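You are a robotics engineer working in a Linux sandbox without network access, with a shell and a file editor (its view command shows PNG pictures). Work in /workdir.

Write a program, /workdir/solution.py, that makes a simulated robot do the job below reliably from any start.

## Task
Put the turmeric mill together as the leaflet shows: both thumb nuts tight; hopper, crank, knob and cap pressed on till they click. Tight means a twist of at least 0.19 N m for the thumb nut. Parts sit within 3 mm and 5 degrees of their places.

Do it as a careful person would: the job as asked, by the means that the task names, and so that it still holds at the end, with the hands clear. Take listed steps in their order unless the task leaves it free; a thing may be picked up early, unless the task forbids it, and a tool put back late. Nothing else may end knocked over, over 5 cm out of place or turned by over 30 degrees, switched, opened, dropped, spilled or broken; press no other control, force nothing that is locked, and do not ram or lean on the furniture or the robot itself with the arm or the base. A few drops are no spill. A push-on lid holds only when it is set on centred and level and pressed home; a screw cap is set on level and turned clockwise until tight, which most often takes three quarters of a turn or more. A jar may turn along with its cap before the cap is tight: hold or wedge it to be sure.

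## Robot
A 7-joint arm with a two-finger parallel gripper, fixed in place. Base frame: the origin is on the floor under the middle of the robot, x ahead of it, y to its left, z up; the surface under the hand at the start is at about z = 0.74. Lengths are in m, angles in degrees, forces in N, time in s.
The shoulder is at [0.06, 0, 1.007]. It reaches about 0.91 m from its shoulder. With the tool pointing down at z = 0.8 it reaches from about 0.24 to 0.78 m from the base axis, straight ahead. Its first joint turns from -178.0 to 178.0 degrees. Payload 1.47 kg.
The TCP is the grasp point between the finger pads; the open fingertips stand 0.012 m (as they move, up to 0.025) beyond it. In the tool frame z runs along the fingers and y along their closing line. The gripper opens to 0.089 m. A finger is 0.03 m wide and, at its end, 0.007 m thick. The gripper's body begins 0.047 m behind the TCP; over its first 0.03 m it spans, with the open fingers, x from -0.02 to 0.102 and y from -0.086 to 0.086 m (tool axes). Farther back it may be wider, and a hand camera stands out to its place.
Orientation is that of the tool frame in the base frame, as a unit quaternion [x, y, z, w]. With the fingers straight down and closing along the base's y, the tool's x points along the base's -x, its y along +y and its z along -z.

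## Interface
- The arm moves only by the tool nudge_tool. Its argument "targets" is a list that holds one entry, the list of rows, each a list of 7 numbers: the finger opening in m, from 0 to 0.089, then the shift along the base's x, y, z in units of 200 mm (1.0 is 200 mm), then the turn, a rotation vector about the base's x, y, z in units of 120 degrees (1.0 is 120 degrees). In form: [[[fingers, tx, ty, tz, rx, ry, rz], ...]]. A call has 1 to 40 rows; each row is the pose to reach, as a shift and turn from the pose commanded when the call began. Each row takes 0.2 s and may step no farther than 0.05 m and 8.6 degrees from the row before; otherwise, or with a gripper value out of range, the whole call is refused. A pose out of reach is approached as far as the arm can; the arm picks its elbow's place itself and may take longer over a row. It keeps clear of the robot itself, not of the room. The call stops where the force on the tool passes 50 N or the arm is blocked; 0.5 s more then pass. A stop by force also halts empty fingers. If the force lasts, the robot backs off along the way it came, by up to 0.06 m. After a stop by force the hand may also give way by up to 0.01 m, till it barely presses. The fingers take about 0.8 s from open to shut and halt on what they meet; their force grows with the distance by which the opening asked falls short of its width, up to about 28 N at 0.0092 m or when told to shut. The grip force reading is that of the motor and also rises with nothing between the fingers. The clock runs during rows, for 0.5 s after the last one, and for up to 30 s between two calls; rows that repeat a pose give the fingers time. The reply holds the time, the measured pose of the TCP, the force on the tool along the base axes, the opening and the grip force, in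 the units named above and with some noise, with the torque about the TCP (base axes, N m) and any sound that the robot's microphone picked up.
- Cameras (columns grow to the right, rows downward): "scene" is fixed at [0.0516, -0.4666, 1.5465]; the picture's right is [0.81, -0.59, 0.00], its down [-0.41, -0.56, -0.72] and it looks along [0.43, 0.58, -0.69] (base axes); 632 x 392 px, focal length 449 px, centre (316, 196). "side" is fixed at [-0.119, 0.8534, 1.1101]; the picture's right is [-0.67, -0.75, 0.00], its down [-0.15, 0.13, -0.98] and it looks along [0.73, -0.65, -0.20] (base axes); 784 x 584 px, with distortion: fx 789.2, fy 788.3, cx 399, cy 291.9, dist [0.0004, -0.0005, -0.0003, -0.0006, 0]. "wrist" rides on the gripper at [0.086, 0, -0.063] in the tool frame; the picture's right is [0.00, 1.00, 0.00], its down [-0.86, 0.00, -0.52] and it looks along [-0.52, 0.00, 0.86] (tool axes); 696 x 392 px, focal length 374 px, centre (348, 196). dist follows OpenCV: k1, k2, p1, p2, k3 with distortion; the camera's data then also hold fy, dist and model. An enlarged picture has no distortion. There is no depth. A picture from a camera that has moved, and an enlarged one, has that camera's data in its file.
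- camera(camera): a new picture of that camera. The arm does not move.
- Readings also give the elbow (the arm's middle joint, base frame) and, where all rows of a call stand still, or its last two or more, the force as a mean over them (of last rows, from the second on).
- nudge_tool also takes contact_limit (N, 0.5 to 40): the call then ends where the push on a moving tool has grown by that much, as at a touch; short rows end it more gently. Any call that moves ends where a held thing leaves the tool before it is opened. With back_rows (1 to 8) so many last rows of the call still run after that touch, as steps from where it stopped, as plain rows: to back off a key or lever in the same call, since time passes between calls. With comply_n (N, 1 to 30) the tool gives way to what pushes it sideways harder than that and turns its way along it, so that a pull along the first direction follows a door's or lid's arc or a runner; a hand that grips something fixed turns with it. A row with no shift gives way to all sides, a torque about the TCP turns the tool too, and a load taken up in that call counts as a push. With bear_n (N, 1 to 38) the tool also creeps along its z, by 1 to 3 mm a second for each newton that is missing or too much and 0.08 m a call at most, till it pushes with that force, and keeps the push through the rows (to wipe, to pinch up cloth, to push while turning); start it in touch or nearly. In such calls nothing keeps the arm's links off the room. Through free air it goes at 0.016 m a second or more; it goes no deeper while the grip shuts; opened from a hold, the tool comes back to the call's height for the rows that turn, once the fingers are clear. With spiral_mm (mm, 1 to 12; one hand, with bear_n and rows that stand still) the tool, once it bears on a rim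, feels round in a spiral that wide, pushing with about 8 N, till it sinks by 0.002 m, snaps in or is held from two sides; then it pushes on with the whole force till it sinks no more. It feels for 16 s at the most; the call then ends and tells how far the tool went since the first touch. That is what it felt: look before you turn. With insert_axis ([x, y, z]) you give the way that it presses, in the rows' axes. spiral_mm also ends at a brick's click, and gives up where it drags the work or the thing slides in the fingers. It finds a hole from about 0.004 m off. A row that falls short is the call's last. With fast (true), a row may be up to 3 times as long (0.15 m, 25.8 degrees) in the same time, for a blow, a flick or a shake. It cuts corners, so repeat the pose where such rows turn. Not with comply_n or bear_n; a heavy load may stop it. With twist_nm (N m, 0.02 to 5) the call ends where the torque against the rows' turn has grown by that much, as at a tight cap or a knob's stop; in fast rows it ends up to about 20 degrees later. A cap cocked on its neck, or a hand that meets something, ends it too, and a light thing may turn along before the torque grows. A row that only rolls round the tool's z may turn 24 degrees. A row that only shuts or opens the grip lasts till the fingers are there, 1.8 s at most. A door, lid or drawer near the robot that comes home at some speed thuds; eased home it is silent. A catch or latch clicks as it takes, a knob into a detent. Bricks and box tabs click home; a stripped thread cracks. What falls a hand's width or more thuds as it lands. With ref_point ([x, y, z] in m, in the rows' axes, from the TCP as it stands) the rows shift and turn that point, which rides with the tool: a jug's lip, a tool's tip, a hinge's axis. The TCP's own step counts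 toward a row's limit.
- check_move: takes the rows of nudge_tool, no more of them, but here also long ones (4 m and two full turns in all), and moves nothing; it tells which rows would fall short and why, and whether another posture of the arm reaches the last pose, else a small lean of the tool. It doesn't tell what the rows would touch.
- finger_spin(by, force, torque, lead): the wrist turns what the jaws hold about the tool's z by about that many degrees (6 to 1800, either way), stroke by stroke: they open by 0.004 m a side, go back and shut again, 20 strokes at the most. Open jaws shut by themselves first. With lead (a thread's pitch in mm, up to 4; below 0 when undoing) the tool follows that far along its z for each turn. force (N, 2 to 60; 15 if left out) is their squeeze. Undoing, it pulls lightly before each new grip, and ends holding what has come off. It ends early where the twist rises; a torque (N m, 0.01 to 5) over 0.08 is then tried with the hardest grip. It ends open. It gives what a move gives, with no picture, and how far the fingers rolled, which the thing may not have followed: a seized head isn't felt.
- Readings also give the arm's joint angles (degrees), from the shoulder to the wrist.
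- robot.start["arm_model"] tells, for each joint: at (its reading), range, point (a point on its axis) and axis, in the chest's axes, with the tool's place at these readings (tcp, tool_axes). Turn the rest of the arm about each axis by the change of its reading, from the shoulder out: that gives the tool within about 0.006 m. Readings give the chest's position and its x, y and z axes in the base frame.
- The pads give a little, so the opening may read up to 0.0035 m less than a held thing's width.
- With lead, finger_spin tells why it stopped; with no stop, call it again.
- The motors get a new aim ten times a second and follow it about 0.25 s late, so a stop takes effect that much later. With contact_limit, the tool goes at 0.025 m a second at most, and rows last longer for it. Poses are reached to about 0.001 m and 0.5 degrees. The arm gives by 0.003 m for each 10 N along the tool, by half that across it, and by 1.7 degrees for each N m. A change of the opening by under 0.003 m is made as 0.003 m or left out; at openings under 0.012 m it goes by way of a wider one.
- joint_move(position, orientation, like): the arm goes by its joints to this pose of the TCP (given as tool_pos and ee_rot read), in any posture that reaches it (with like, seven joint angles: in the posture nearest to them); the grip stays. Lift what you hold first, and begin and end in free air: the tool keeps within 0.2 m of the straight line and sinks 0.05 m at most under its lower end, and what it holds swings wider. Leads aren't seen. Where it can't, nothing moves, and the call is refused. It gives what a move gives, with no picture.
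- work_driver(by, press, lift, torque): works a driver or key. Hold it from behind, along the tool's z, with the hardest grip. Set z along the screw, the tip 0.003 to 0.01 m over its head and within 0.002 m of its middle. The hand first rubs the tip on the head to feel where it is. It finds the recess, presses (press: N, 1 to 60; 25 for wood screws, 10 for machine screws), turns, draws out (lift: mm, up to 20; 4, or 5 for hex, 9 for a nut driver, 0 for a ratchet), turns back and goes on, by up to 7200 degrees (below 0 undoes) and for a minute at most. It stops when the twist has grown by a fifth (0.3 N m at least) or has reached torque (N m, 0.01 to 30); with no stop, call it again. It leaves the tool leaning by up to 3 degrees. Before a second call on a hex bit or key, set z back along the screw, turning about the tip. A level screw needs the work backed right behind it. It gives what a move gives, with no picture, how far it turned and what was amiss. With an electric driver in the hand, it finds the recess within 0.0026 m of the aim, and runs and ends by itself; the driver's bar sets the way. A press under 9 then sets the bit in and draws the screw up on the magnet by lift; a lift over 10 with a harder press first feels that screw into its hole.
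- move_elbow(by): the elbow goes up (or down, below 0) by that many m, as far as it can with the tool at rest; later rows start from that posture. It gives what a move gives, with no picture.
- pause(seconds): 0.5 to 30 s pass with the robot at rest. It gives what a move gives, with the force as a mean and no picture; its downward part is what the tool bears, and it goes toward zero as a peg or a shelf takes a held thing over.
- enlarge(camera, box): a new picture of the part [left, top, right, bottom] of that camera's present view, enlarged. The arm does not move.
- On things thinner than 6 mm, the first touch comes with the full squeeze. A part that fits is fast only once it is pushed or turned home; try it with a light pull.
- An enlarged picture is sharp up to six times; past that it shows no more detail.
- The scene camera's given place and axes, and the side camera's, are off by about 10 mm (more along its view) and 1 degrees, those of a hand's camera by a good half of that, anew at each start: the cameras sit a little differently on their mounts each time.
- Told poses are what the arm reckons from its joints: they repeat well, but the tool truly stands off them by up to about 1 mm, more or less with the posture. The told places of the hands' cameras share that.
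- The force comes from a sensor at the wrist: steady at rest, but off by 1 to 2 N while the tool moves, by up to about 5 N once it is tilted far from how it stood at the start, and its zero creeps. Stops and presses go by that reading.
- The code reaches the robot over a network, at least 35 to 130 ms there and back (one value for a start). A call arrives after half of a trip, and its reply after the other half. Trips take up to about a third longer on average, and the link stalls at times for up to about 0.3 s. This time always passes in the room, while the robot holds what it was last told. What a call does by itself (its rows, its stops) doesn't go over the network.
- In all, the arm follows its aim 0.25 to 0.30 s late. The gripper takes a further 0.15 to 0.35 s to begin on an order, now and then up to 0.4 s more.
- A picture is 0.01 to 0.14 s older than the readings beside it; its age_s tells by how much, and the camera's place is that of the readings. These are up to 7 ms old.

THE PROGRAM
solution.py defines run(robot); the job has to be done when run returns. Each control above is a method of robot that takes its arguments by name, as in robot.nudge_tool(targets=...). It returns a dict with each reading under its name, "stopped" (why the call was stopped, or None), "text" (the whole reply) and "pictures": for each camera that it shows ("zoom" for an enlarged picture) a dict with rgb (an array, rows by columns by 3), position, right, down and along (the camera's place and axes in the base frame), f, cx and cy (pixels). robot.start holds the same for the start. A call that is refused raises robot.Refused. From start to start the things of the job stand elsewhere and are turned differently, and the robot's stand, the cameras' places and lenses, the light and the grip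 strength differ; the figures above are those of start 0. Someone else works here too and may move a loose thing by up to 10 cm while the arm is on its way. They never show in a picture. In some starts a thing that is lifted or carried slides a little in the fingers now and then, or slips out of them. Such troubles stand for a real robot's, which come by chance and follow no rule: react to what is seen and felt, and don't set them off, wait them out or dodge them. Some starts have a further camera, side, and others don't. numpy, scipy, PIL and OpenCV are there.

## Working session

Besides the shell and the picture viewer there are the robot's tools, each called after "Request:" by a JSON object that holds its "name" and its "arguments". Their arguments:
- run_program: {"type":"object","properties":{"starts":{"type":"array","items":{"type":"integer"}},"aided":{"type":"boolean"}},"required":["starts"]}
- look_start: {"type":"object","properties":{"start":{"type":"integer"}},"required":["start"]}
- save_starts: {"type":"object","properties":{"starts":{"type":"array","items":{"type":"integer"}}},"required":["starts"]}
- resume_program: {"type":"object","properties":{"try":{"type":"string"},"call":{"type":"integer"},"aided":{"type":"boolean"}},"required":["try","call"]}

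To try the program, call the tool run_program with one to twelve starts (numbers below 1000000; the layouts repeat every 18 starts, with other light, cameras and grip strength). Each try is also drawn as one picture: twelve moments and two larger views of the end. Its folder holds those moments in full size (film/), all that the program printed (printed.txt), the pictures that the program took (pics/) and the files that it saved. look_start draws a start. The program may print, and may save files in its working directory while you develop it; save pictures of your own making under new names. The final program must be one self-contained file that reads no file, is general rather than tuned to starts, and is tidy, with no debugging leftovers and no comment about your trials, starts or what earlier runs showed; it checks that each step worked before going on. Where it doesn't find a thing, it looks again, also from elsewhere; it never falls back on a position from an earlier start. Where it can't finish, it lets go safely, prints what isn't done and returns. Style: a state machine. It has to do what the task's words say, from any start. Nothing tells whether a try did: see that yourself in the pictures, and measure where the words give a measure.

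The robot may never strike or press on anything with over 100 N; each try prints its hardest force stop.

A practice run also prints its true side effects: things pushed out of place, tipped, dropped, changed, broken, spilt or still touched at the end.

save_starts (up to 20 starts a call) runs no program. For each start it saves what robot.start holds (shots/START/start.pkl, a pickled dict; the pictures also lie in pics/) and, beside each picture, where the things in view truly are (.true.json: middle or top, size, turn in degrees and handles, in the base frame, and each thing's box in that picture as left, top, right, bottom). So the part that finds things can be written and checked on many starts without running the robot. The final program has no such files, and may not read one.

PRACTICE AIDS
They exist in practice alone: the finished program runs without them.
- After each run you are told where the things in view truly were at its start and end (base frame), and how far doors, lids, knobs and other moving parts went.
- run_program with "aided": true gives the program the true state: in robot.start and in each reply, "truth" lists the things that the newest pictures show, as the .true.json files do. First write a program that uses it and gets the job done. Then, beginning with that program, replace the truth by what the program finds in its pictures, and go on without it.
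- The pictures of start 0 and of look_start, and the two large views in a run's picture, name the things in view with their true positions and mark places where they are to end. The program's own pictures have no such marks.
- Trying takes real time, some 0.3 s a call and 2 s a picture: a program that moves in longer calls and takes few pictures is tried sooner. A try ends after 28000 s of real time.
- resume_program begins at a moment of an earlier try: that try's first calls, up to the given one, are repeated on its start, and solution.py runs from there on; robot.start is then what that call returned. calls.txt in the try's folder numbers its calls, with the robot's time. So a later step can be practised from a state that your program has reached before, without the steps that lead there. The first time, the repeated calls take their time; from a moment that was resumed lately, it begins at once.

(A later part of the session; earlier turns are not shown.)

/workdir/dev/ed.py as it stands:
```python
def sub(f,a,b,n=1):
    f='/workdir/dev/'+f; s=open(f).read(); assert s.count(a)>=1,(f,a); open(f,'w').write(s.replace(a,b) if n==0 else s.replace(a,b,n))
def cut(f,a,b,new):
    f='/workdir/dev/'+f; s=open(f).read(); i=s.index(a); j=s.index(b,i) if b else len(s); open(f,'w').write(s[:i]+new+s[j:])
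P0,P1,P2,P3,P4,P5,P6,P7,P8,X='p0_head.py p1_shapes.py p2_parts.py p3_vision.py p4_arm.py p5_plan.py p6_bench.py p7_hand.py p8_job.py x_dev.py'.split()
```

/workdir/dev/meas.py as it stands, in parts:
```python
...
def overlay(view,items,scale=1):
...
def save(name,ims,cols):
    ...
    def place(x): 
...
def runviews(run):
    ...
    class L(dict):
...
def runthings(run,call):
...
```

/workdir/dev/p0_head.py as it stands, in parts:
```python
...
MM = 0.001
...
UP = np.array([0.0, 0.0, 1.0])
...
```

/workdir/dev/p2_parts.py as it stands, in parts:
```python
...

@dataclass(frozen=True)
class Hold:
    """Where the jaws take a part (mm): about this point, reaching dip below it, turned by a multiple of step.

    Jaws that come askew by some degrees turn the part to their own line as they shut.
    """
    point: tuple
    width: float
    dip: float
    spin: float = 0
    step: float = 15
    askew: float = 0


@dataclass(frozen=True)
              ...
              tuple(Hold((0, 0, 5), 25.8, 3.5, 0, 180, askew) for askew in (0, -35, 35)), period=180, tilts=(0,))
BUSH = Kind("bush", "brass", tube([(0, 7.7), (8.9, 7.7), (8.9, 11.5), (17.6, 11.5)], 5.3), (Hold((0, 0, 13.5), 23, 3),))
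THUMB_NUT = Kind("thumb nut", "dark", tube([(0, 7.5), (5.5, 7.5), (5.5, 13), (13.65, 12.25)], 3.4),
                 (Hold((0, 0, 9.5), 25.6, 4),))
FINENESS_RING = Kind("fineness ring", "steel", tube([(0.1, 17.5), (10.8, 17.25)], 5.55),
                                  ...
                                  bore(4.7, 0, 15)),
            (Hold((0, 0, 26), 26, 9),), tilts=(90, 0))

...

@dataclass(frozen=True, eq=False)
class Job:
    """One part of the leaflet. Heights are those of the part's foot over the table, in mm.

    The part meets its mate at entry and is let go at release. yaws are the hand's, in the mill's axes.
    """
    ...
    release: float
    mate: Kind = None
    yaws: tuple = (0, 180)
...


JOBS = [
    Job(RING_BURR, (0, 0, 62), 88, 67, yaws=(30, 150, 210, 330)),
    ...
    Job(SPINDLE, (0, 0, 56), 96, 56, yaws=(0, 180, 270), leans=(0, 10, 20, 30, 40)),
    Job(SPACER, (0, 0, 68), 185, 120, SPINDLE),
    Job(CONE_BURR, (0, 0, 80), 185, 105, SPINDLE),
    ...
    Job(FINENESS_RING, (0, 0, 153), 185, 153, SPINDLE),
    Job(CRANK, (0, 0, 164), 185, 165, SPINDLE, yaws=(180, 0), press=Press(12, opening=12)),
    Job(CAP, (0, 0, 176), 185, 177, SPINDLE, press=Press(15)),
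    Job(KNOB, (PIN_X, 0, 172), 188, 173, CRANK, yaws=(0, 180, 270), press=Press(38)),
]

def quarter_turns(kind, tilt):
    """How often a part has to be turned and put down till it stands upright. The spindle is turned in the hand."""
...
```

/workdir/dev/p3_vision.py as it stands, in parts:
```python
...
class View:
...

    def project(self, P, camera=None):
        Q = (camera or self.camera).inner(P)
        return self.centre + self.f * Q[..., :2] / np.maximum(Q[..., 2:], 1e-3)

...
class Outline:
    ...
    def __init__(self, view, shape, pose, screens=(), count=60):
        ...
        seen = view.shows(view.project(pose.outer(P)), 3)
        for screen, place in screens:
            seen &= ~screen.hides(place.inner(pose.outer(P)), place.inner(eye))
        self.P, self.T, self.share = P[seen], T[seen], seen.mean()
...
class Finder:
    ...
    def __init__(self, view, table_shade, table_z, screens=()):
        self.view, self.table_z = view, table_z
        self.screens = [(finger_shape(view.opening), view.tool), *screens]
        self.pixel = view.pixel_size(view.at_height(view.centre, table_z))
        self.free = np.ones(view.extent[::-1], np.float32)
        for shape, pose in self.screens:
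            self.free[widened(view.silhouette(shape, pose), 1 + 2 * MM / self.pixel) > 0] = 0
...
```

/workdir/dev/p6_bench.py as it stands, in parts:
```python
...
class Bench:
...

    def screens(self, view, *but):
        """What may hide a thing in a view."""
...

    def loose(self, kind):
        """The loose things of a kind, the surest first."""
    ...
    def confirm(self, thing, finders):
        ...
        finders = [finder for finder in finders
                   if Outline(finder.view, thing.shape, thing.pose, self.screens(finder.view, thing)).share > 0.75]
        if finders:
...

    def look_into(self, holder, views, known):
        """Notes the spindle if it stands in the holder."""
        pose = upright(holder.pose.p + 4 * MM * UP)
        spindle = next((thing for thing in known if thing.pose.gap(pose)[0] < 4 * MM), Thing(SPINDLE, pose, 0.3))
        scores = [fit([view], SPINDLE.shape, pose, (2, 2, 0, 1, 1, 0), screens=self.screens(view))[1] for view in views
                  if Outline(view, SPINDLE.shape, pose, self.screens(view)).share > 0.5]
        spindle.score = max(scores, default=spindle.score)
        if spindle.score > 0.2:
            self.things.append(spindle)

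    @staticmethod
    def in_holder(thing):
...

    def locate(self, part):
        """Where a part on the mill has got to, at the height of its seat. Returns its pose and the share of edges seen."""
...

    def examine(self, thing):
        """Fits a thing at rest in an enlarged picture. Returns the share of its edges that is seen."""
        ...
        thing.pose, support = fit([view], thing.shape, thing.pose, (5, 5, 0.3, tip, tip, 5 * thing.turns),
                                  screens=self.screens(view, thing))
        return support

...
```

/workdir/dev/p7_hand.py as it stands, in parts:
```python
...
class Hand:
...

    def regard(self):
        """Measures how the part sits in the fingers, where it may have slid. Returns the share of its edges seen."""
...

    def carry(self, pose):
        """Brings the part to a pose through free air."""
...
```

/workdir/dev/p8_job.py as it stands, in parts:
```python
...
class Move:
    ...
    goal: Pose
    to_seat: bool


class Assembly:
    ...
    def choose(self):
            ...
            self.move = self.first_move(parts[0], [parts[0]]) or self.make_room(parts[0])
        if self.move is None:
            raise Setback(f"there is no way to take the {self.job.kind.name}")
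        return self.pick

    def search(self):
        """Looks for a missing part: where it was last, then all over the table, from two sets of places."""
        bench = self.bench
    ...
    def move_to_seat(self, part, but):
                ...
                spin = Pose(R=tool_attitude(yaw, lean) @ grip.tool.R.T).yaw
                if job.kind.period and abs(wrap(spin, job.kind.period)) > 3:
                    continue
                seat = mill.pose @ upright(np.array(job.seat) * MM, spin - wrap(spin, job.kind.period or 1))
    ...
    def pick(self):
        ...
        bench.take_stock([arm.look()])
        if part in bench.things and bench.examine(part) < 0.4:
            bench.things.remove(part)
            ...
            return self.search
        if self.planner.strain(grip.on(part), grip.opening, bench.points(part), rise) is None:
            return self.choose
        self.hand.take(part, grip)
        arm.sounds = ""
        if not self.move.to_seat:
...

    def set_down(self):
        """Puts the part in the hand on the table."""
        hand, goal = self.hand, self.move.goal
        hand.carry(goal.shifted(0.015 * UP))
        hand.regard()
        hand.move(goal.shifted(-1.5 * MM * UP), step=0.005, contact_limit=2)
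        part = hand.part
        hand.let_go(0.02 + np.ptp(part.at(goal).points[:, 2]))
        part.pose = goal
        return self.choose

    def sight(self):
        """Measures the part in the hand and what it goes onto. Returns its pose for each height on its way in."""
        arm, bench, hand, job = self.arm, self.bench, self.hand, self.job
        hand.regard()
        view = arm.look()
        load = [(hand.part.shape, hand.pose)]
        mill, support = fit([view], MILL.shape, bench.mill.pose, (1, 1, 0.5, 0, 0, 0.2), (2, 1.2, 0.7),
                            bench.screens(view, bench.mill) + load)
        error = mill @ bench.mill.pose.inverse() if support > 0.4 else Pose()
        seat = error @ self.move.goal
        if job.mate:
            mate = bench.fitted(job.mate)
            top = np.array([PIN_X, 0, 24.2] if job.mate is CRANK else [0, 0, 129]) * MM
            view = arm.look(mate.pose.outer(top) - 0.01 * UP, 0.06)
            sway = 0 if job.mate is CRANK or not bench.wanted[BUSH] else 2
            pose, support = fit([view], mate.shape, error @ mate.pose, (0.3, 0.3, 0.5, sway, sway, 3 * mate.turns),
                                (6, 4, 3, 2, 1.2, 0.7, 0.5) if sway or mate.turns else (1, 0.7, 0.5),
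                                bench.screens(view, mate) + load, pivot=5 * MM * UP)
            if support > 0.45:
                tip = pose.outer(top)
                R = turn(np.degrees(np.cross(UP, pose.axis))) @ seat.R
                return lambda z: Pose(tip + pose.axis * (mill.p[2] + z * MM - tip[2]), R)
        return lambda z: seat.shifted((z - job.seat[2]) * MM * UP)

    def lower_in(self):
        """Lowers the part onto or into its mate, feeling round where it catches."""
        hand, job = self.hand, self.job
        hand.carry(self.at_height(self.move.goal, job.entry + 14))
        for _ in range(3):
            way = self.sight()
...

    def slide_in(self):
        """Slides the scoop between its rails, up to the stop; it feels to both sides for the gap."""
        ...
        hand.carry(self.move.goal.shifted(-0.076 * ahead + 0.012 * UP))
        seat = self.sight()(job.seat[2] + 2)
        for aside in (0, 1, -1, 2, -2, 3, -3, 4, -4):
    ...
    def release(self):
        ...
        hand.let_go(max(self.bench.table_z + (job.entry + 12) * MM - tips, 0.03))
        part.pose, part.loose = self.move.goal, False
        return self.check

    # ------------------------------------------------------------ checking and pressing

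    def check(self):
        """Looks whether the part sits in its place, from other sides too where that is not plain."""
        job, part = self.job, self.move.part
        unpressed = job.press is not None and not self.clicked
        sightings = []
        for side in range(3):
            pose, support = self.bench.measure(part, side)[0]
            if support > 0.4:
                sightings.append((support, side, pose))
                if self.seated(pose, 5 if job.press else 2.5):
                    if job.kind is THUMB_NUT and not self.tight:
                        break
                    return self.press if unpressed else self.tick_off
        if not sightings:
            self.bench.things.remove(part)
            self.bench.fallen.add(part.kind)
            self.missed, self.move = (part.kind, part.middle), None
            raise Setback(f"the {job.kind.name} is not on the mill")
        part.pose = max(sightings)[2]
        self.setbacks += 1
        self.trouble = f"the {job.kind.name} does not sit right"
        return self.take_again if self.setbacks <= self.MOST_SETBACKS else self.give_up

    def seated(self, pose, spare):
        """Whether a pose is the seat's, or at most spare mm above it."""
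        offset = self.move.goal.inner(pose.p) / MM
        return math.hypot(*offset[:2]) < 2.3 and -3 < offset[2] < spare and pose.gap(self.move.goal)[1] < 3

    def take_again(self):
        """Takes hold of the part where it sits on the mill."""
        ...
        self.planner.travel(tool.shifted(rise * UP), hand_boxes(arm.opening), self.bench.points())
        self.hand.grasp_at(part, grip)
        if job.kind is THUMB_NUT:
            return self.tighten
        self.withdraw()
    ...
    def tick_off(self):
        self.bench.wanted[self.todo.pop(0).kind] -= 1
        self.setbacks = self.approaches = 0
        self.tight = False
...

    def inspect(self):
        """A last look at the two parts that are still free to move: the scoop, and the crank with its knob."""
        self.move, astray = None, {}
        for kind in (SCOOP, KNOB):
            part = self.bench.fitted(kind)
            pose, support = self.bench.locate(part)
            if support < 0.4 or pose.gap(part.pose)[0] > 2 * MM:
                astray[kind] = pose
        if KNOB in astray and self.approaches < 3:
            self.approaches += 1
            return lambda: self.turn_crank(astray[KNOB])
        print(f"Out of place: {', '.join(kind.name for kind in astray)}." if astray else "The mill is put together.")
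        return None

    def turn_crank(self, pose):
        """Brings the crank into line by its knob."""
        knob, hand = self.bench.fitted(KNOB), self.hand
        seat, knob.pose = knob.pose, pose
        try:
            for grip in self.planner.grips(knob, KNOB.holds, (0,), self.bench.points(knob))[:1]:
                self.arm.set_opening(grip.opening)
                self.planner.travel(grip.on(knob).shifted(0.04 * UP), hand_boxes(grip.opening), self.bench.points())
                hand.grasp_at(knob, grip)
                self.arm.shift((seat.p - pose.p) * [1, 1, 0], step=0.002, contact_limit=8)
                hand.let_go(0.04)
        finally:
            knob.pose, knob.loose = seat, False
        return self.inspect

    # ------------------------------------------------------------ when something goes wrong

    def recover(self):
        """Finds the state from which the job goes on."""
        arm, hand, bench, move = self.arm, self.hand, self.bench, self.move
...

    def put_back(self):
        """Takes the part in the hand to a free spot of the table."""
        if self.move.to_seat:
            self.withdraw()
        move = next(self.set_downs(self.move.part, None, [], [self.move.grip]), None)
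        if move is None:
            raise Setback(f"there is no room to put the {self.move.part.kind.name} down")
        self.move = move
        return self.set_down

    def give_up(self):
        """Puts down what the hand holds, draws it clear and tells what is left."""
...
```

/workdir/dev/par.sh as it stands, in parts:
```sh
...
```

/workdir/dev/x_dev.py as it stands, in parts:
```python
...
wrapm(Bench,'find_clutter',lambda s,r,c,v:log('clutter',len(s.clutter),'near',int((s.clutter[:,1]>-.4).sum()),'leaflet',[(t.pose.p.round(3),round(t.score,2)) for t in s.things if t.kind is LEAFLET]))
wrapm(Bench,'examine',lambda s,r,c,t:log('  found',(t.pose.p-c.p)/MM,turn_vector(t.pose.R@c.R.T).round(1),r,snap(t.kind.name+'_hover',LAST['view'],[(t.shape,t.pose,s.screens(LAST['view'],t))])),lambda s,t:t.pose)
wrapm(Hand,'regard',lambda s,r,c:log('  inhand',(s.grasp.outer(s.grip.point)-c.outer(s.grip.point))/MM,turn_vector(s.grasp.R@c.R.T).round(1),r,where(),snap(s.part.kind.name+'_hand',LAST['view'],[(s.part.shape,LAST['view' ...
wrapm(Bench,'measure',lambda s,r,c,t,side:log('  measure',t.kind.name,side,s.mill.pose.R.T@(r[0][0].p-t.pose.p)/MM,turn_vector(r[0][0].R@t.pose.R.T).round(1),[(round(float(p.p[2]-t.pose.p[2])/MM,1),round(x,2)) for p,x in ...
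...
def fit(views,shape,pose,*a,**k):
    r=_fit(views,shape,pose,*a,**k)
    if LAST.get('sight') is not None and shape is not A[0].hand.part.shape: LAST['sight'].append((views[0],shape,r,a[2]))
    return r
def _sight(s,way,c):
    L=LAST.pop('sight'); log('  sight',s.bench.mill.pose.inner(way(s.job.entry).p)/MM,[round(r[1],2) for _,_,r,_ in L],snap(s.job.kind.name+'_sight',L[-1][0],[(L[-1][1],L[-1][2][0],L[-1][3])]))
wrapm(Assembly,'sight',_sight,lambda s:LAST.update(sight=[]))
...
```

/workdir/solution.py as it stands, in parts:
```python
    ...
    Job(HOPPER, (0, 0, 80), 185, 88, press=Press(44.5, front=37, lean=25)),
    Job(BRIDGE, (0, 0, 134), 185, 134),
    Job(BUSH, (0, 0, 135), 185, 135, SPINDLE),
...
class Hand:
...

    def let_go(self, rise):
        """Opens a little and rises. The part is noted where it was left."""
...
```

View /workdir/pics/m.png

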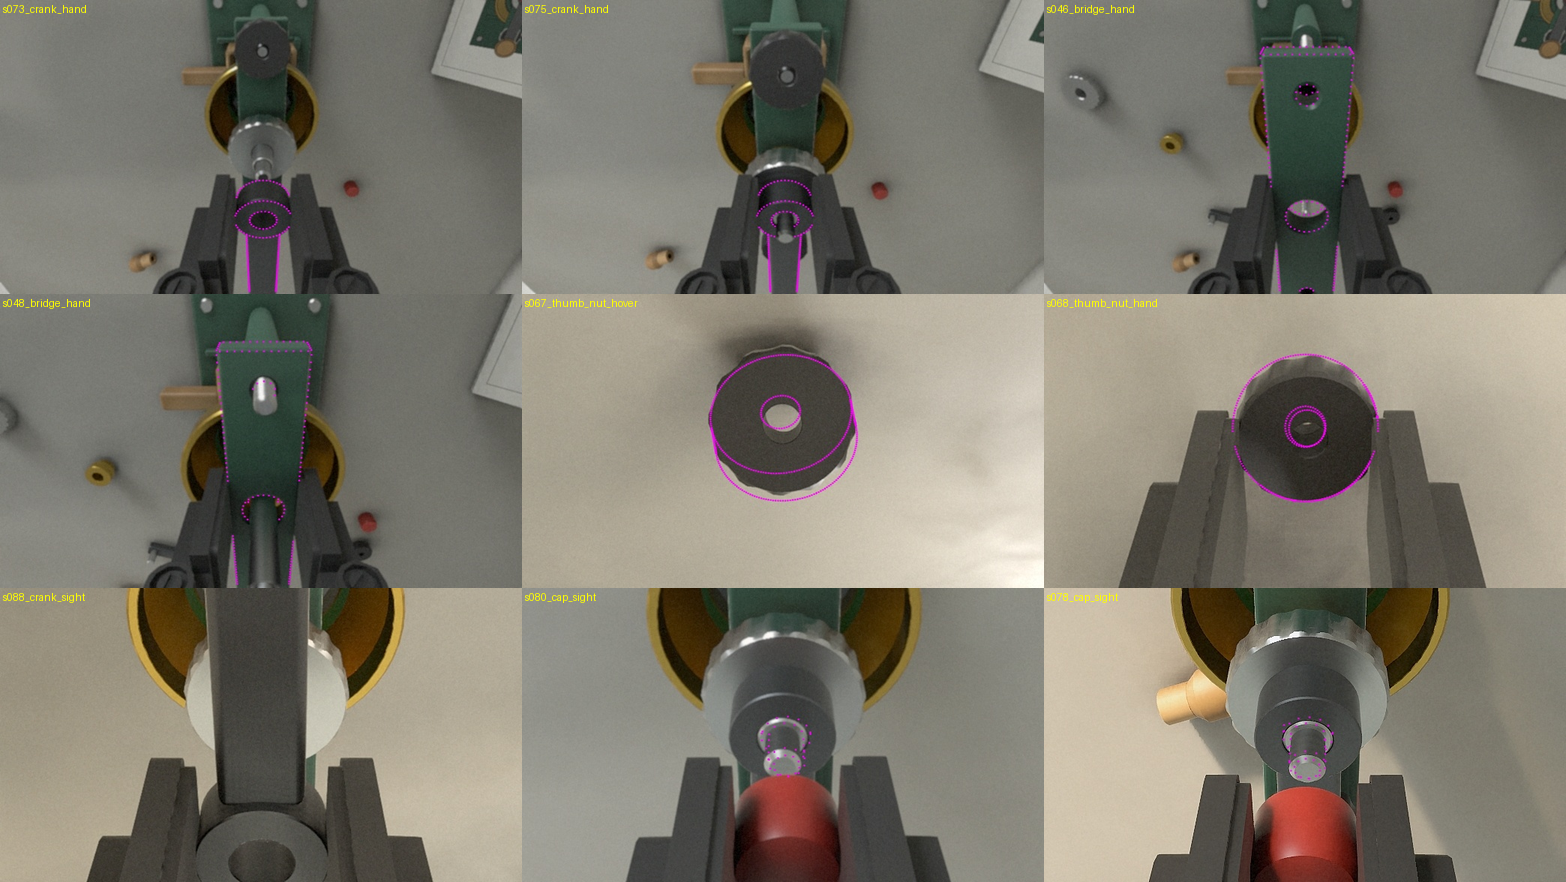

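```bash
cd /workdir && python3 - <<'E'
exec(open('/workdir/dev/ed.py').read())
# fingers always screen
sub(P3,'''    def project(self, P, camera=None):
        Q = (camera or self.camera).inner(P)
''','''    @cached_property
    def fingers(self):
        return finger_shape(self.opening), self.tool

    def project(self, P):
        Q = self.camera.inner(P)
''')
sub(P3,'for screen, place in screens:\n            seen','for screen, place in (view.fingers, *screens):\n            seen')
sub(P3,'''        self.view, self.table_z = view, table_z
        self.screens = [(finger_shape(view.opening), view.tool), *screens]
''','''        self.view, self.table_z, self.screens = view, table_z, screens
''')
sub(P3,'for shape, pose in self.screens:','for shape, pose in (view.fingers, *screens):')
cut(P6,'    def screens(self','    def loose(','''    def screens(self, views, *but):
        """What may hide a thing in the views."""
        return [(thing.shape, thing.pose) for thing in self.things
                if thing not in but and any(view.shows(view.project(thing.points[::10])).any() for view in views)]

''')
sub(P6,'self.screens(finder.view, thing)','self.screens([finder.view], thing)')
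cut(P6,'    def look_into(','    @staticmethod','''    def look_into(self, holder, views, known):
        """Notes the spindle if it stands in the holder."""
        pose, screens = upright(holder.pose.p + 4 * MM * UP), self.screens(views)
        spindle = next((thing for thing in known if thing.pose.gap(pose)[0] < 4 * MM), Thing(SPINDLE, pose, 0))
        scores = [fit([view], SPINDLE.shape, pose, (2, 2, 0, 1, 1, 0), screens=screens)[1] for view in views
                  if Outline(view, SPINDLE.shape, pose, screens).share > 0.65]
        spindle.score = max(scores, default=spindle.score)
        if spindle.score > 0.35:
            self.things.append(spindle)

''')
cut(P6,'    def locate(self','    def examine(','''    def locate(self, part, views, rises):
        """Fits a part on the mill, at its seat's height or, with several views, at any. Returns its pose and support."""
        slack = (3, 3, 3 * (len(views) > 1), 0.3, 0.3, 2 * part.turns)
        fits = [fit(views, part.shape, part.pose.shifted(rise * MM * UP), slack, screens=self.screens(views, part),
                    pivot=np.zeros(3)) for rise in rises]
        return max(fits, key=lambda result: result[1] - 10 * result[0].gap(part.pose)[0] ** 1.5)

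    def measure(self, part, highest):
        """Where a part sits on the mill, up to so many mm over its seat; None if it is not to be made out.

        One view will do if it shows the part in its seat. Otherwise more are taken, which tell its height too.
        """
        views = [self.view_of(part, 0)]
        pose, support = self.locate(part, views, [0])
        if support > 0.45 and pose.gap(part.pose)[0] < 1.5 * MM:
            return pose
        for side in (1, 2):
            views.append(self.view_of(part, side))
            pose, support = self.locate(part, views, np.arange(0, highest + 4, 4))
            if support > 0.45:
                return pose
        return None

    def find_knob(self):
        """Where on its circle the crank's knob stands, or None."""
        knob, axis = self.fitted(KNOB), self.mill.pose.p
        view = self.view_of(knob, 0)
        for angles in (range(-4, 5, 4), range(-40, 41, 4)):
            screens = self.screens([view], knob, self.fitted(CRANK))
            pose, support = max((fit([view], knob.shape, knob.pose.turned(angle * UP, axis), (3, 3, 0, 0, 0, 0),
                                     screens=screens) for angle in angles), key=lambda result: result[1])
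            if support > 0.55:
                return pose
            view = self.arm.look()
        return None

''')
sub(P6,'screens=self.screens(view, thing))\n        return support','screens=self.screens([view], thing))\n        return support')
# parts
sub(P2,'(Hold((0, 0, 13.5), 23, 3),))','(Hold((0, 0, 13.5), 23, 3),),\n            tilts=(0, 67, 90, 180))')
sub(P2,'(Hold((0, 0, 9.5), 25.6, 4),))','(Hold((0, 0, 9.5), 25.6, 4),), tilts=(0, 45, 90, 180))')
sub(P2,'tilts=(90, 0))','tilts=(90, 79, 0))')
sub(P2,'''@dataclass(frozen=True, eq=False)
class Job:''','''@dataclass(frozen=True)
class Peg:
    """The end of a pin that is not rigid with the mill. Its top is in the mill's axes; it sways about pivot (mm)."""
    shape: Shape
    top: tuple
    pivot: tuple


SPINDLE_END = Peg(Shape(Turned([(-15, 5), (-9.5, 5), (-9.5, 3.5), (-1, 3.5), (0, 2.5)])), (0, 0, 185), (0, 0, 61))
CRANK_PIN = Peg(Shape(Turned([(-16.2, 4), (-1, 4), (0, 3)])), (PIN_X, 0, 188), (PIN_X, 0, -500))


@dataclass(frozen=True, eq=False)
class Job:''')
sub(P2,'    mate: Kind = None','    peg: Peg = None')
sub(P2,'The part meets its mate at entry','The part meets the mill at entry')
s=open('/workdir/dev/'+P2).read(); i=s.index('JOBS = ['); j=s.index('def quarter_turns')
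b=s[i:j].replace(', SPINDLE)',', SPINDLE_END)').replace(', SPINDLE, ',', SPINDLE_END, ').replace('173, CRANK,','173, CRANK_PIN,').replace('(0, 0, 176), 185','(0, 0, 176.5), 185')
open('/workdir/dev/'+P2,'w').write(s[:i]+b+s[j:])
# hand
cut(P7,'    def regard(self','    def carry(','''    def regard(self, suspicious=False):
        """Measures how the part sits in the fingers: as it was gripped, or else slid down and tipped."""
        shape, point = self.part.shape, self.grip.point
        view = self.arm.look(self.pose.outer(shape.middle), 1.3 * shape.size + 0.02)
        screens = self.bench.screens([view])
        axes = view.tool.R @ tool_attitude(0, self.grip.lean).T
        swivel = 3 if self.part.kind is CRANK else 0.1
        before = view.tool @ self.grasp

        def fitted(start, across, down, pitch):
            pose, support = fit([view], shape, start, (across, 0.5, down, 0.1, pitch, swivel), screens=screens,
                                pivot=point, axes=axes)
            shift = (pose.outer(point) - before.outer(point)) / MM
            oddness = 0.04 * np.linalg.norm(shift[:2]) + max(0.05 * shift[2], -0.01 * shift[2])
            return support - oddness - 0.01 * min(pose.gap(before)[1], 8), np.linalg.norm(shift), pose

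        # One picture hardly tells a shift across the fingers from one along them, so these are tried apart.
        merit, shift, pose = fitted(before, 2, 0, 0.3)
        if suspicious or shift > 1.1 or merit < 0.5:
            slid = [fitted(before.turned(pitch * axes[:, 1], before.outer(point)).shifted(-sag * MM * UP), 0.2, 3, 4)
                    for sag in (0, 4, 8) for pitch in (-14, -7, 0, 7, 14)]
            merit, shift, pose = max([(max(merit + 0.05 * (shift < 1.1), 0.45), shift, pose), *slid], key=lambda t: t[0])
        self.grasp = view.tool.inverse() @ pose
        return merit

''')
# job
sub(P8,'''                if job.kind.period and abs(wrap(spin, job.kind.period)) > 3:
''','''                if job.kind.period and abs(wrap(spin, job.kind.period)) > 3 or job.kind is THUMB_NUT and abs(lean) > 2:
''')
sub(P8,'''        if self.move is None:
            raise Setback(f"there is no way''','''        if self.move is None:
            self.doubt(parts[0])
            raise Setback(f"there is no way''')
sub(P8,'''    def search(self):
''','''    def doubt(self, part):
        """Strikes a part off the stock, to be looked for afresh."""
        if part in self.bench.things:
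            self.bench.things.remove(part)
            self.bench.mistaken.append(part)
        self.missed = part.kind, part.middle

    def search(self):
''')
cut(P8,'        if part in bench.things and bench.examine(part)','        if self.planner.strain(grip.on(part)','''        if part not in bench.things or bench.examine(part) < 0.4:
            self.doubt(part)
            return self.search
''')
cut(P8,'    def set_down(self','    def slide_in(','''    def set_down(self):
        """Puts the part in the hand on the table, or the spindle back into its holder."""
        hand, goal, part = self.hand, self.move.goal, self.hand.part
        hand.carry(goal.shifted((0.04 if self.bench.in_holder(part.at(goal)) else 0.015) * UP))
        hand.regard()
        hand.move(goal.shifted(-1.5 * MM * UP), step=0.005, contact_limit=2)
        hand.let_go(0.02 + np.ptp(part.at(goal).points[:, 2]))
        part.pose = goal
        return self.choose

    def vantage(self, higher):
        """Where the part waits over its seat: the nearest place from which it leaves its peg in view."""
        hand, job, mill = self.hand, self.job, self.bench.mill.pose
        for rise, aside in ((14, 0), (22, 0), (14, 15)):
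            pose = self.at_height(self.move.goal, job.entry + rise + higher).shifted(aside * MM * mill.R[:, 1])
            eye = (hand.grasp.inverse() @ self.arm.hand_camera).p
            if not job.peg or not hand.part.shape.hides(pose.inner(mill.outer(MM * (job.peg.top + 3 * UP)))[None], eye)[0]:
                break
        return pose

    def sight(self):
        """Measures what the part in the hand goes onto. Returns the part's pose for each height on its way in."""
        arm, bench, job = self.arm, self.bench, self.job
        view = arm.look()
        load = (self.hand.part.shape, self.hand.pose)
        mill, support = fit([view], MILL.shape, bench.mill.pose, (1, 1, 0.5, 0, 0, 0.2), (2, 1.2, 0.7),
                            [*bench.screens([view], bench.mill), load])
        mill = mill if support > 0.4 else bench.mill.pose
        seat = mill @ bench.mill.pose.inverse() @ self.move.goal
        if job.peg:
            top, pivot = mill.outer(np.array([job.peg.top, job.peg.pivot]) * MM)
            view = arm.look(top - 0.01 * UP, 0.06)
            screens = [*bench.screens([view], bench.fitted(CRANK if job.peg is CRANK_PIN else SPINDLE)), load]
            starts = [top + mill.R @ [x, y, 0] * MM for x in (0, -2, 2) for y in (0, -2.5, 2.5, -5, 5)]
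            fits = [fit([view], job.peg.shape, Pose(start), (2, 2, 0, 0, 0, 0), (2, 1.2, 0.7, 0.5), screens)
                    for start in starts]
            end, support = max(fits, key=lambda result: result[1] - 20 * np.linalg.norm(result[0].p - top))
            if support > 0.5:
                axis = unit(end.p - pivot)
                R = turn(np.degrees(np.cross(UP, axis))) @ seat.R
                return lambda z: Pose(end.p + (z - job.peg.top[2]) * MM * axis, R)
        return lambda z: seat.shifted((z - job.seat[2]) * MM * UP)

    def lower_in(self):
        """Lowers the part into its place. Where it catches, the hand looks again, and then feels round as well."""
        hand, job = self.hand, self.job
        for attempt in range(4):
            if attempt:
                hand.move(self.at_height(hand.pose, job.entry + 10), step=0.01)
            hand.carry(self.vantage(3 * attempt))
            hand.regard(suspicious=attempt > 1)
            way = self.sight()
            hand.move(way(job.entry + 3))
            if self.sink(way, feel=attempt > 0):
                return self.tighten if job.kind is THUMB_NUT else self.release
        raise Setback(f"the {job.kind.name} does not go in")

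    def sink(self, way, feel):
        """Pushes the part lightly down its way. Tells whether it got as deep as it should."""
        hand, release = self.hand, self.job.release
        for push in range(2 + feel):
            if push == 2:
                self.arm.stand(3, bear_n=9, spiral_mm=2.5, insert_axis=[0, 0, -1])
                hand.check()
            aside = (hand.pose.p - way(self.height(hand.pose)).p) * [1, 1, 0] * (push == 2)
            hand.move(way(release).shifted(aside), step=0.005, contact_limit=6)
            if self.height(hand.pose) < release + 2.5:
                return True
        if self.height(hand.pose) < release + 12:
            hand.regard(suspicious=True)
        return self.height(hand.pose) < release + 2.5

''')
sub(P8,'        seat = self.sight()(job.seat[2] + 2)','        hand.regard()\n        seat = self.sight()(job.seat[2] + 2)')
sub(P8,'''        part.pose, part.loose = self.move.goal, False
        return self.check
''','''        part.pose, part.loose = self.move.goal, False
        self.move.felt_in = True
        return self.check
''')
sub(P8,'''    to_seat: bool
''','''    to_seat: bool
    felt_in: bool = False
''')
cut(P8,'    def check(self','    def take_again(','''    def check(self):
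        """Looks whether the part sits in its place. One that was felt to go in cannot have left the mill."""
        job, part, seat = self.job, self.move.part, self.move.goal
        part.pose = seat
        highest = job.release + 4 if self.move.felt_in else job.entry
        pose = self.bench.measure(part, highest - job.seat[2])
        if pose is None and not self.move.felt_in:
            self.bench.things.remove(part)
            self.bench.fallen.add(part.kind)
            self.missed, self.move = (part.kind, part.middle), None
            raise Setback(f"the {job.kind.name} is not on the mill")
        part.pose = pose or seat
        if job.press and self.clicked:
            return self.tick_off
        if self.seated(part.pose) and (self.tight or job.kind is not THUMB_NUT):
            return self.press if job.press else self.tick_off
        self.setbacks += 1
        self.trouble = f"the {job.kind.name} does not sit right"
        return self.take_again if self.setbacks <= self.MOST_SETBACKS else self.give_up

    def seated(self, pose):
        """Whether a pose is the seat's. A part that is still to be pressed home stands a little higher."""
        offset = self.move.goal.inner(pose.p) / MM
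        aside = 2.3 if self.job.kind is SCOOP else 8 if self.job.kind is KNOB else 3
        return math.hypot(*offset[:2]) < aside and offset[2] < (5 if self.job.press else 2.5)

''')
sub(P8,'''        self.bench.wanted[self.todo.pop(0).kind] -= 1
''','''        self.move.part.pose = self.move.goal
        self.bench.wanted[self.todo.pop(0).kind] -= 1
''')
cut(P8,'    def inspect(self','    # ------------------------------------------------------------ when something','''    def inspect(self):
        """A last look at the two parts that are still free to move: the crank with its knob, and the scoop."""
        bench, self.move = self.bench, None
        knob, scoop = bench.fitted(KNOB), bench.fitted(SCOOP)
        pose = bench.find_knob()
        swung = pose and bench.mill.pose.inner(pose.p)[1] / MM
        if pose and abs(swung) > 1 and self.approaches < 3:
            self.approaches += 1
            return lambda: self.turn_crank(pose)
        slid = bench.measure(scoop, 0)
        astray = [name for name, good in (("crank", pose and abs(swung) < 2.5),
                                          ("scoop", slid and slid.gap(scoop.pose)[0] < 2.5 * MM)) if not good]
        print(f"Not seen in its place at the end: {', '.join(astray)}." if astray else "The mill is put together.")
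        return None

    def turn_crank(self, pose):
        """Brings the crank into line by its knob."""
        arm, bench, knob, mill = self.arm, self.bench, self.bench.fitted(KNOB), self.bench.mill.pose
        seat, knob.pose = knob.pose, pose
        angle = -heading(mill.inner(pose.p))
        try:
            for grip in self.planner.grips(knob, KNOB.holds, (0,), bench.points(knob))[:1]:
                arm.set_opening(grip.opening)
                self.planner.travel(grip.on(knob).shifted(0.04 * UP), hand_boxes(grip.opening), bench.points())
                self.hand.grasp_at(knob, grip)
                arc = [pose.turned(part * UP, mill.p).p - pose.p for part in np.linspace(0, angle, 3 + int(abs(angle) / 3))]
                arm.send([arm.aim.shifted(step) for step in [*arc, arc[-1]]], contact_limit=8)
                self.hand.let_go(0.04)
        finally:
            knob.pose, knob.loose = seat, False
        return self.inspect

''')
cut(P8,'    def put_back(','    def give_up(','''    def put_back(self):
        """Returns the part in the hand to where it was taken from."""
        move = self.move
        if move.to_seat:
            self.withdraw()
        self.move = Move(move.part, move.grip, move.origin, False)
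        return self.set_down

''')
sub(P8,'''    felt_in: bool = False
''','''    origin: Pose = None
    felt_in: bool = False
''')
sub(P8,'''        self.hand.take(part, grip)
''','''        self.move.origin = part.pose
        self.hand.take(part, grip)
''')
sub(P8,'Move(move.part, move.grip, move.origin, False)','Move(move.part, move.grip, move.origin, False, move.origin)')
sub(P8,'''        self.hand.grasp_at(part, grip)
        if job.kind''','''        self.hand.grasp_at(part, grip)
        self.move.felt_in = False
        if job.kind''')
# dev
s=open('/workdir/dev/'+X).read()
s=s.replace("s.screens(LAST['view'],t)","s.screens([LAST['view']],t)").replace("s.bench.screens(LAST['view'])","s.bench.screens([LAST['view']])")
import re
s=re.sub(r"wrapm\(Bench,'measure'.*\n","",s); s=re.sub(r"wrapm\(Bench,'locate'.*\n","""wrapm(Bench,'locate',lambda s,r,c,t,V,rises:log('  measure',t.kind.name,len(V),s.mill.pose.R.T@(r[0].p-t.pose.p)/MM,turn_vector(r[0].R@t.pose.R.T).round(1),r[1],snap(t.kind.name+'_seat',V[-1],[(t.shape,r[0],s.screens(V,t))])))
wrapm(Bench,'find_knob',lambda s,r,c:log('  knob at',r and s.mill.pose.inner(r.p)/MM,r and snap('knob_last',LAST['view'],[(KNOB.shape,r)])))
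""",s)
s=s.replace("wrapm(Hand,'regard',lambda s,r,c:","wrapm(Hand,'regard',lambda s,r,c,**k:").replace("lambda s:s.grasp)","lambda s,**k:s.grasp)")
s=s.replace("LAST['sight'].append((views[0],shape,r,a[2]))","LAST['sight'].append((views[0],shape,r,a[2]))")
s=s.replace("L=LAST.pop('sight'); log(","L=LAST.pop('sight'); L=L[:1]+sorted(L[1:],key=lambda x:x[2][1])[-1:]; log(")
open('/workdir/dev/'+X,'w').write(s)
E
grep -n "screens(" dev/p*.py | grep -v "screens(\[\|screens(views\|def screens"; grep -n "project(.*,.*)" dev/p*.py | grep camera; sed -n '/def examine/,/return support/p' dev/p6_bench.py
```

```text
dev/p3_vision.py:58:            pixels = self.project(points[self.camera.inner(points)[:, 2] > 0.02])
    def examine(self, thing):
        """Fits a thing at rest in an enlarged picture. Returns the share of its edges that is seen."""
        view = self.arm.look(thing.middle, 1.3 * thing.shape.size + 0.02)
        tip = 2 if self.in_holder(thing) else 0
        thing.pose, support = fit([view], thing.shape, thing.pose, (5, 5, 0.3, tip, tip, 5 * thing.turns),
                                  screens=self.screens([view], thing))
        return support
```

```bash
cd /workdir && python3 - <<'E'
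exec(open('/workdir/dev/ed.py').read())
sub(P6,'result[1] - 10 * result[0].gap(part.pose)[0] ** 1.5)','result[1] - min(20 * result[0].gap(part.pose)[0], 0.15))')
sub(P6,'3 * (len(views) > 1), 0.3, 0.3,','3 * (len(views) > 1), 0.5, 0.5,')
sub(P8,'''            self.bench.things.remove(part)
            self.bench.mistaken.append(part)
''','''            self.bench.things.remove(part)
        self.bench.mistaken.append(part)
''')
E
cat > dev/t_peg.py <<'E'
exec(open('/workdir/dev/meas.py').read())
import re,time
ims=[]
for run in ('024_start1','024_start4'):
    V=runviews(run); L=open(f'/workdir/runs/{run}/log.txt').read()
    for name,call in re.findall(r'lower_in (.*?) #(\d+)',L):
        job=next(j for j in JOBS if j.kind.name==name); call=int(call)
        if not job.peg or name=='crank': continue
        c=[k for k in V.calls if k>call][2]; v=V[c]; T,st=runthings(run,call); mill=[t for t in T if t.kind is MILL][0].pose
        h=job.kind.holds[0]; top=mill.outer(np.array(job.peg.top)*MM); t0=time.process_time()
        load=(job.kind.shape,Pose(top+.014*UP))
        scr=[(t.shape,t.pose) for t in T if not t.loose and t.kind not in(LEAFLET,CRANK if job.peg is CRANK_PIN else SPINDLE)]+[load]
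        starts=[top+mill.R@[x,y,0]*MM for x in (0,-2,2) for y in (0,-2.5,2.5,-5,5)]
        F=[fit([v],job.peg.shape,Pose(s),(2,2,0,0,0,0),(2,1.2,.7,.5),scr) for s in starts]
        e,s=max(F,key=lambda r:r[1]-20*np.linalg.norm(r[0].p-top)); other=max([r[1] for r in F if r[0].gap(e)[0]>.7*MM],default=0)
        print(run,name,(mill.inner(e.p)/MM).round(2),round(s,2),round(other,2),round(time.process_time()-t0,1))
        u=v.project(e.p).astype(int); ims.append(cv2.resize(overlay(v,[(job.peg.shape,e,scr)])[max(u[1]-90,0):u[1]+50,u[0]-60:u[0]+60],None,fx=1.8,fy=1.8))
save('m',ims,7)
E
python3 dev/t_peg.py
```

```text
024_start1 spacer [ -0.77   0.48 185.  ] 0.74 0.49 0.2
024_start1 cone burr [  1.13   0.44 185.  ] 1.0 0.53 0.1
024_start1 auger [-3.30e-01 -6.00e-02  1.85e+02] 0.45 0.47 0.2
024_start1 bush [-7.20e-01  1.60e-01  1.85e+02] 0.79 0.47 0.2
024_start1 fineness ring [-5.90e-01  1.20e-01  1.85e+02] 0.66 0.69 0.1
024_start1 cap [-7.00e-02 -7.30e-01  1.85e+02] 0.83 0.62 0.2
024_start1 knob [ 66.27  -0.33 188.  ] 0.81 0.6 0.1
024_start4 spacer [-2.50e-01  1.50e-01  1.85e+02] 0.83 0.58 0.1
024_start4 cone burr [ -0.24   0.28 185.  ] 0.76 0.62 0.1
024_start4 auger [  0.43   1.48 185.  ] 0.82 0.5 0.1
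024_start4 bush [-2.50e-01  1.00e-01  1.85e+02] 0.84 0.63 0.1
024_start4 fineness ring [ -0.21   0.27 185.  ] 0.79 0.76 0.2
024_start4 cap [  1.19   0.2  185.  ] 0.92 0.58 0.2
024_start4 knob [6.669e+01 7.000e-02 1.880e+02] 0.84 0.55 0.1
```

View /workdir/pics/m.png

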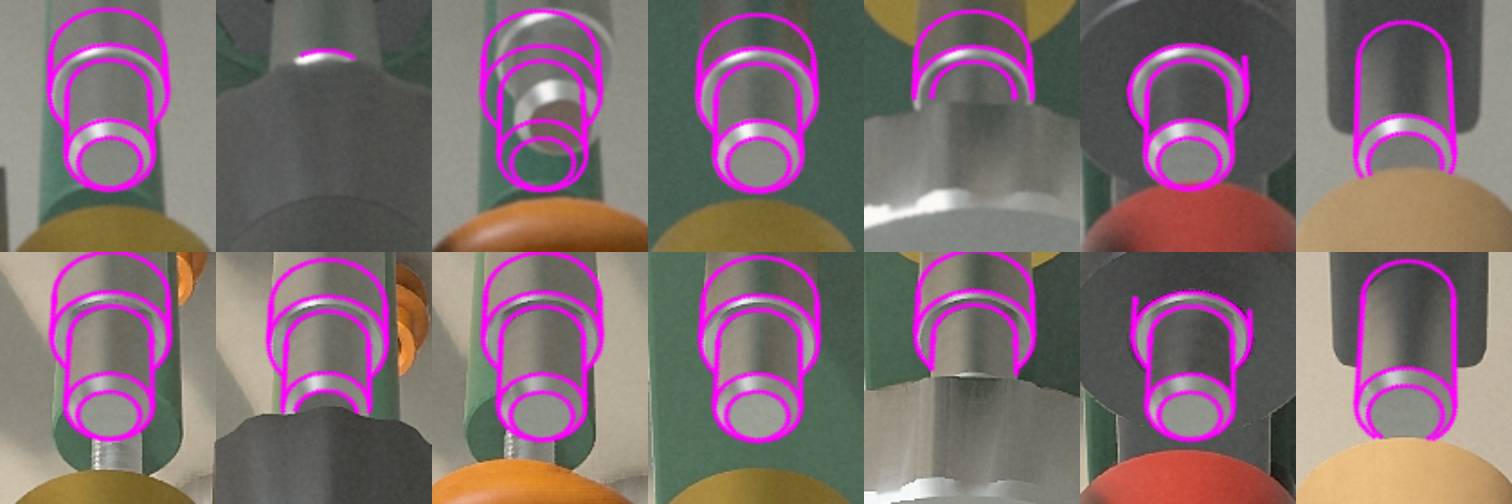

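```bash
cd /workdir && python3 - <<'E'
exec(open('/workdir/dev/ed.py').read())
cut(P2,'@dataclass(frozen=True)\nclass Peg:','@dataclass(frozen=True, eq=False)\nclass Job:','''@dataclass(frozen=True)
class Peg:
    """The end of a part that others are slipped over, and where its top should be (mm). It has some play."""
    owner: Kind
    shape: Shape
    top: tuple


SPINDLE_END = Peg(SPINDLE, Shape(Turned([(-15, 5), (-9.5, 5), (-9.5, 3.5), (-1, 3.5), (0, 2.5)])), (0, 0, 185))
CRANK_PIN = Peg(CRANK, Shape(Turned([(-16.2, 4), (-1, 4), (0, 3)])), (PIN_X, 0, 188))


''')
sub(P2,'Job(BRIDGE, (0, 0, 134), 185, 134)','Job(BRIDGE, (0, 0, 134), 185, 134, SPINDLE_END)')
cut(P8,'    def vantage(self','    def lower_in(','''    def vantage(self, higher):
        """Where the part waits over its seat: the nearest place from which it leaves its peg in view."""
        hand, job, mill = self.hand, self.job, self.bench.mill.pose
        for rise, aside in ((14, 0), (22, 0), (28, 0), (28, 24)):
            pose = self.at_height(self.move.goal, job.entry + rise + higher).shifted(aside * MM * mill.R[:, 1])
            eye = (hand.grasp.inverse() @ self.arm.hand_camera).p
            if not job.peg or not hand.part.shape.hides(pose.inner(mill.outer([job.peg.top + 5 * UP]) * 1), eye)[0]:
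                break
        return pose

    def sight(self):
        """Measures what the part in the hand goes onto. Returns the part's pose for each height on its way in.

        The way leads over the peg where that is seen, and then draws the peg into line.
        """
        bench, job = self.bench, self.job
        view = self.arm.look()
        load = (self.hand.part.shape, self.hand.pose)
        mill, support = fit([view], MILL.shape, bench.mill.pose, (1, 1, 0.5, 0, 0, 0.2), (2, 1.2, 0.7),
                            [*bench.screens([view], bench.mill), load])
        mill = mill if support > 0.4 else bench.mill.pose
        seat = mill @ bench.mill.pose.inverse() @ self.move.goal
        sway = bench.sway(job.peg, mill, load) if job.peg else np.zeros(3)
        return lambda z: seat.shifted((z - job.seat[2]) * MM * UP + ramp(job.entry - z, 24, 8) * sway)

''')
sub(P8,'mill.outer([job.peg.top + 5 * UP]) * 1)','mill.outer([(job.peg.top + 5 * UP) * MM]))')
sub(P6,'    def find_knob(self','''    def sway(self, peg, mill, load):
        """How far a peg's top stands from its place; nothing if it is not plain to see."""
        top = mill.outer(np.array(peg.top) * MM)
        view = self.arm.look(top - 0.01 * UP, 0.06)
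        screens = [*self.screens([view], self.fitted(peg.owner)), load]
        found = [(0.5, 0, np.zeros(3))]
        for x, y in itertools.product(np.linspace(-7.5, 7.5, 7) * MM, repeat=2):
            pose, support = fit([view], peg.shape, Pose(top + [x, y, 0]), (2, 2, 0, 0, 0, 0), (2, 1.2, 0.7, 0.5), screens)
            if support > 0.5 and Outline(view, peg.shape, pose, screens).share > 0.55:
                found.append((support - 8 * np.linalg.norm(pose.p - top), len(found), pose.p - top))
        return max(found)[2]

    def find_knob(self''')
sub(P8,'''            aside = (hand.pose.p - way(self.height(hand.pose)).p) * [1, 1, 0] * (push == 2)
            hand.move(way(release).shifted(aside), step=0.005, contact_limit=6)
''','''            now = self.height(hand.pose)
            aside = (hand.pose.p - way(now).p) * [1, 1, 0] * (push == 2)
            hand.follow([way(z).shifted(aside) for z in (*np.arange(now - 4, release, -4), release)], contact_limit=6)
''')
sub(P7,'    def let_go(self','''    def follow(self, poses, **options):
        """Moves the part through poses that lie close together."""
        self.arm.send([pose @ self.grasp.inverse() for pose in (*poses, poses[-1])], **options)
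        self.check()

    def let_go(self''')
s=open('/workdir/dev/'+X).read()
s=s.replace("sorted(L[1:],key=lambda x:x[2][1])[-1:]","sorted(L[1:],key=lambda x:np.linalg.norm((x[2][0].p-way(185).p)[:2]))[:1]")
open('/workdir/dev/'+X,'w').write(s)
E
python3 dev/build.py dev/x_dev.py && python3 -c "
import ast;ast.parse(open('/workdir/solution.py').read())" ; python3 -m pyflakes solution.py; cat dev/t_plan.py | head -30; dev/par.sh dev/t_plan.py 0 1 | cut -c1-300
```

```text
# offline: plan every move of a layout with true places, on a kinematic stand-in
exec(open('/workdir/dev/meas.py').read())
import time,json,glob
class Fk:
    class Refused(Exception): pass
    def __init__(s,n): s.start=pickle.load(open(f'/workdir/shots/{n}/start.pkl','rb'))
def setup(n):
    s=Assembly(Fk(n)); b=s.bench; arm=s.arm
    M=pickle.load(open('/workdir/dev/mills.pkl','rb'))
    if n not in M: return None
    b.mill=Thing(MILL,upright(M[n][0],-90),loose=False); b.things=[b.mill,Thing(LEAFLET,Pose(*M[n][1]),loose=False)]+[Thing(KINDS[k],p) for k,p in true_things(n)]
    b.things+=[Thing(HOLDER,t.pose.shifted(-.004*UP)) for t in b.things if t.kind is SPINDLE]
    def goto(p):
        q=arm.kinematics.solve(p); assert q is not None
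        arm.aim=p; arm.reading=dict(arm.reading,stopped=None); arm.reading['joint angles']=q
    ra=s.planner.rows_along
    def rows_along(c,*a): s.cz=c[1][2]; s.z0=c[0][2]; return ra(c,*a)
    s.planner.rows_along=rows_along
    def send(rows,**k): goto(rows[-1]); s.rows=rows
    arm.send=send; arm.swing=lambda g,j:(goto(g),s.notes.append('SWING'))[0]; s.goto=goto
    return s
def play(s,out):
    b=s.bench; k=0
    while s.todo and k<30:
        k+=1; t=time.time(); s.notes=[]
        try: s.choose()
        except Setback as e: out.append('FAIL '+str(e)); return
        m=s.move; t1=time.time(); part=m.part; b.things.remove(part)
        tops=[th.points[:,2].max() for th in b.things if th.loose and th.kind is not SPINDLE]
        try: s.goto(m.grip.on(part).shifted(UP*max(.03,max([.765,*tops])+.012-part.points[:,2].min())))
0 crank>T0(L0 c0.9 z0) hoppe(L10 c1.4 z70) thumb>T0(L20 c4.2 z120)SWING knob>T90(L-15 c2.9 z0 4s) knob>T0(L-35 c6.1 z0) knob(L0 c0.4 z70)
1 bush>T0(L0 c0.9 z0) scoop(L15 c3.3 z0) hoppe(L0 c0.4 z30) thumb>T0(L10 c1.4 z0) knob>T0(L-35 c4.6 z0)
python3.13: No module named pyflakes
```

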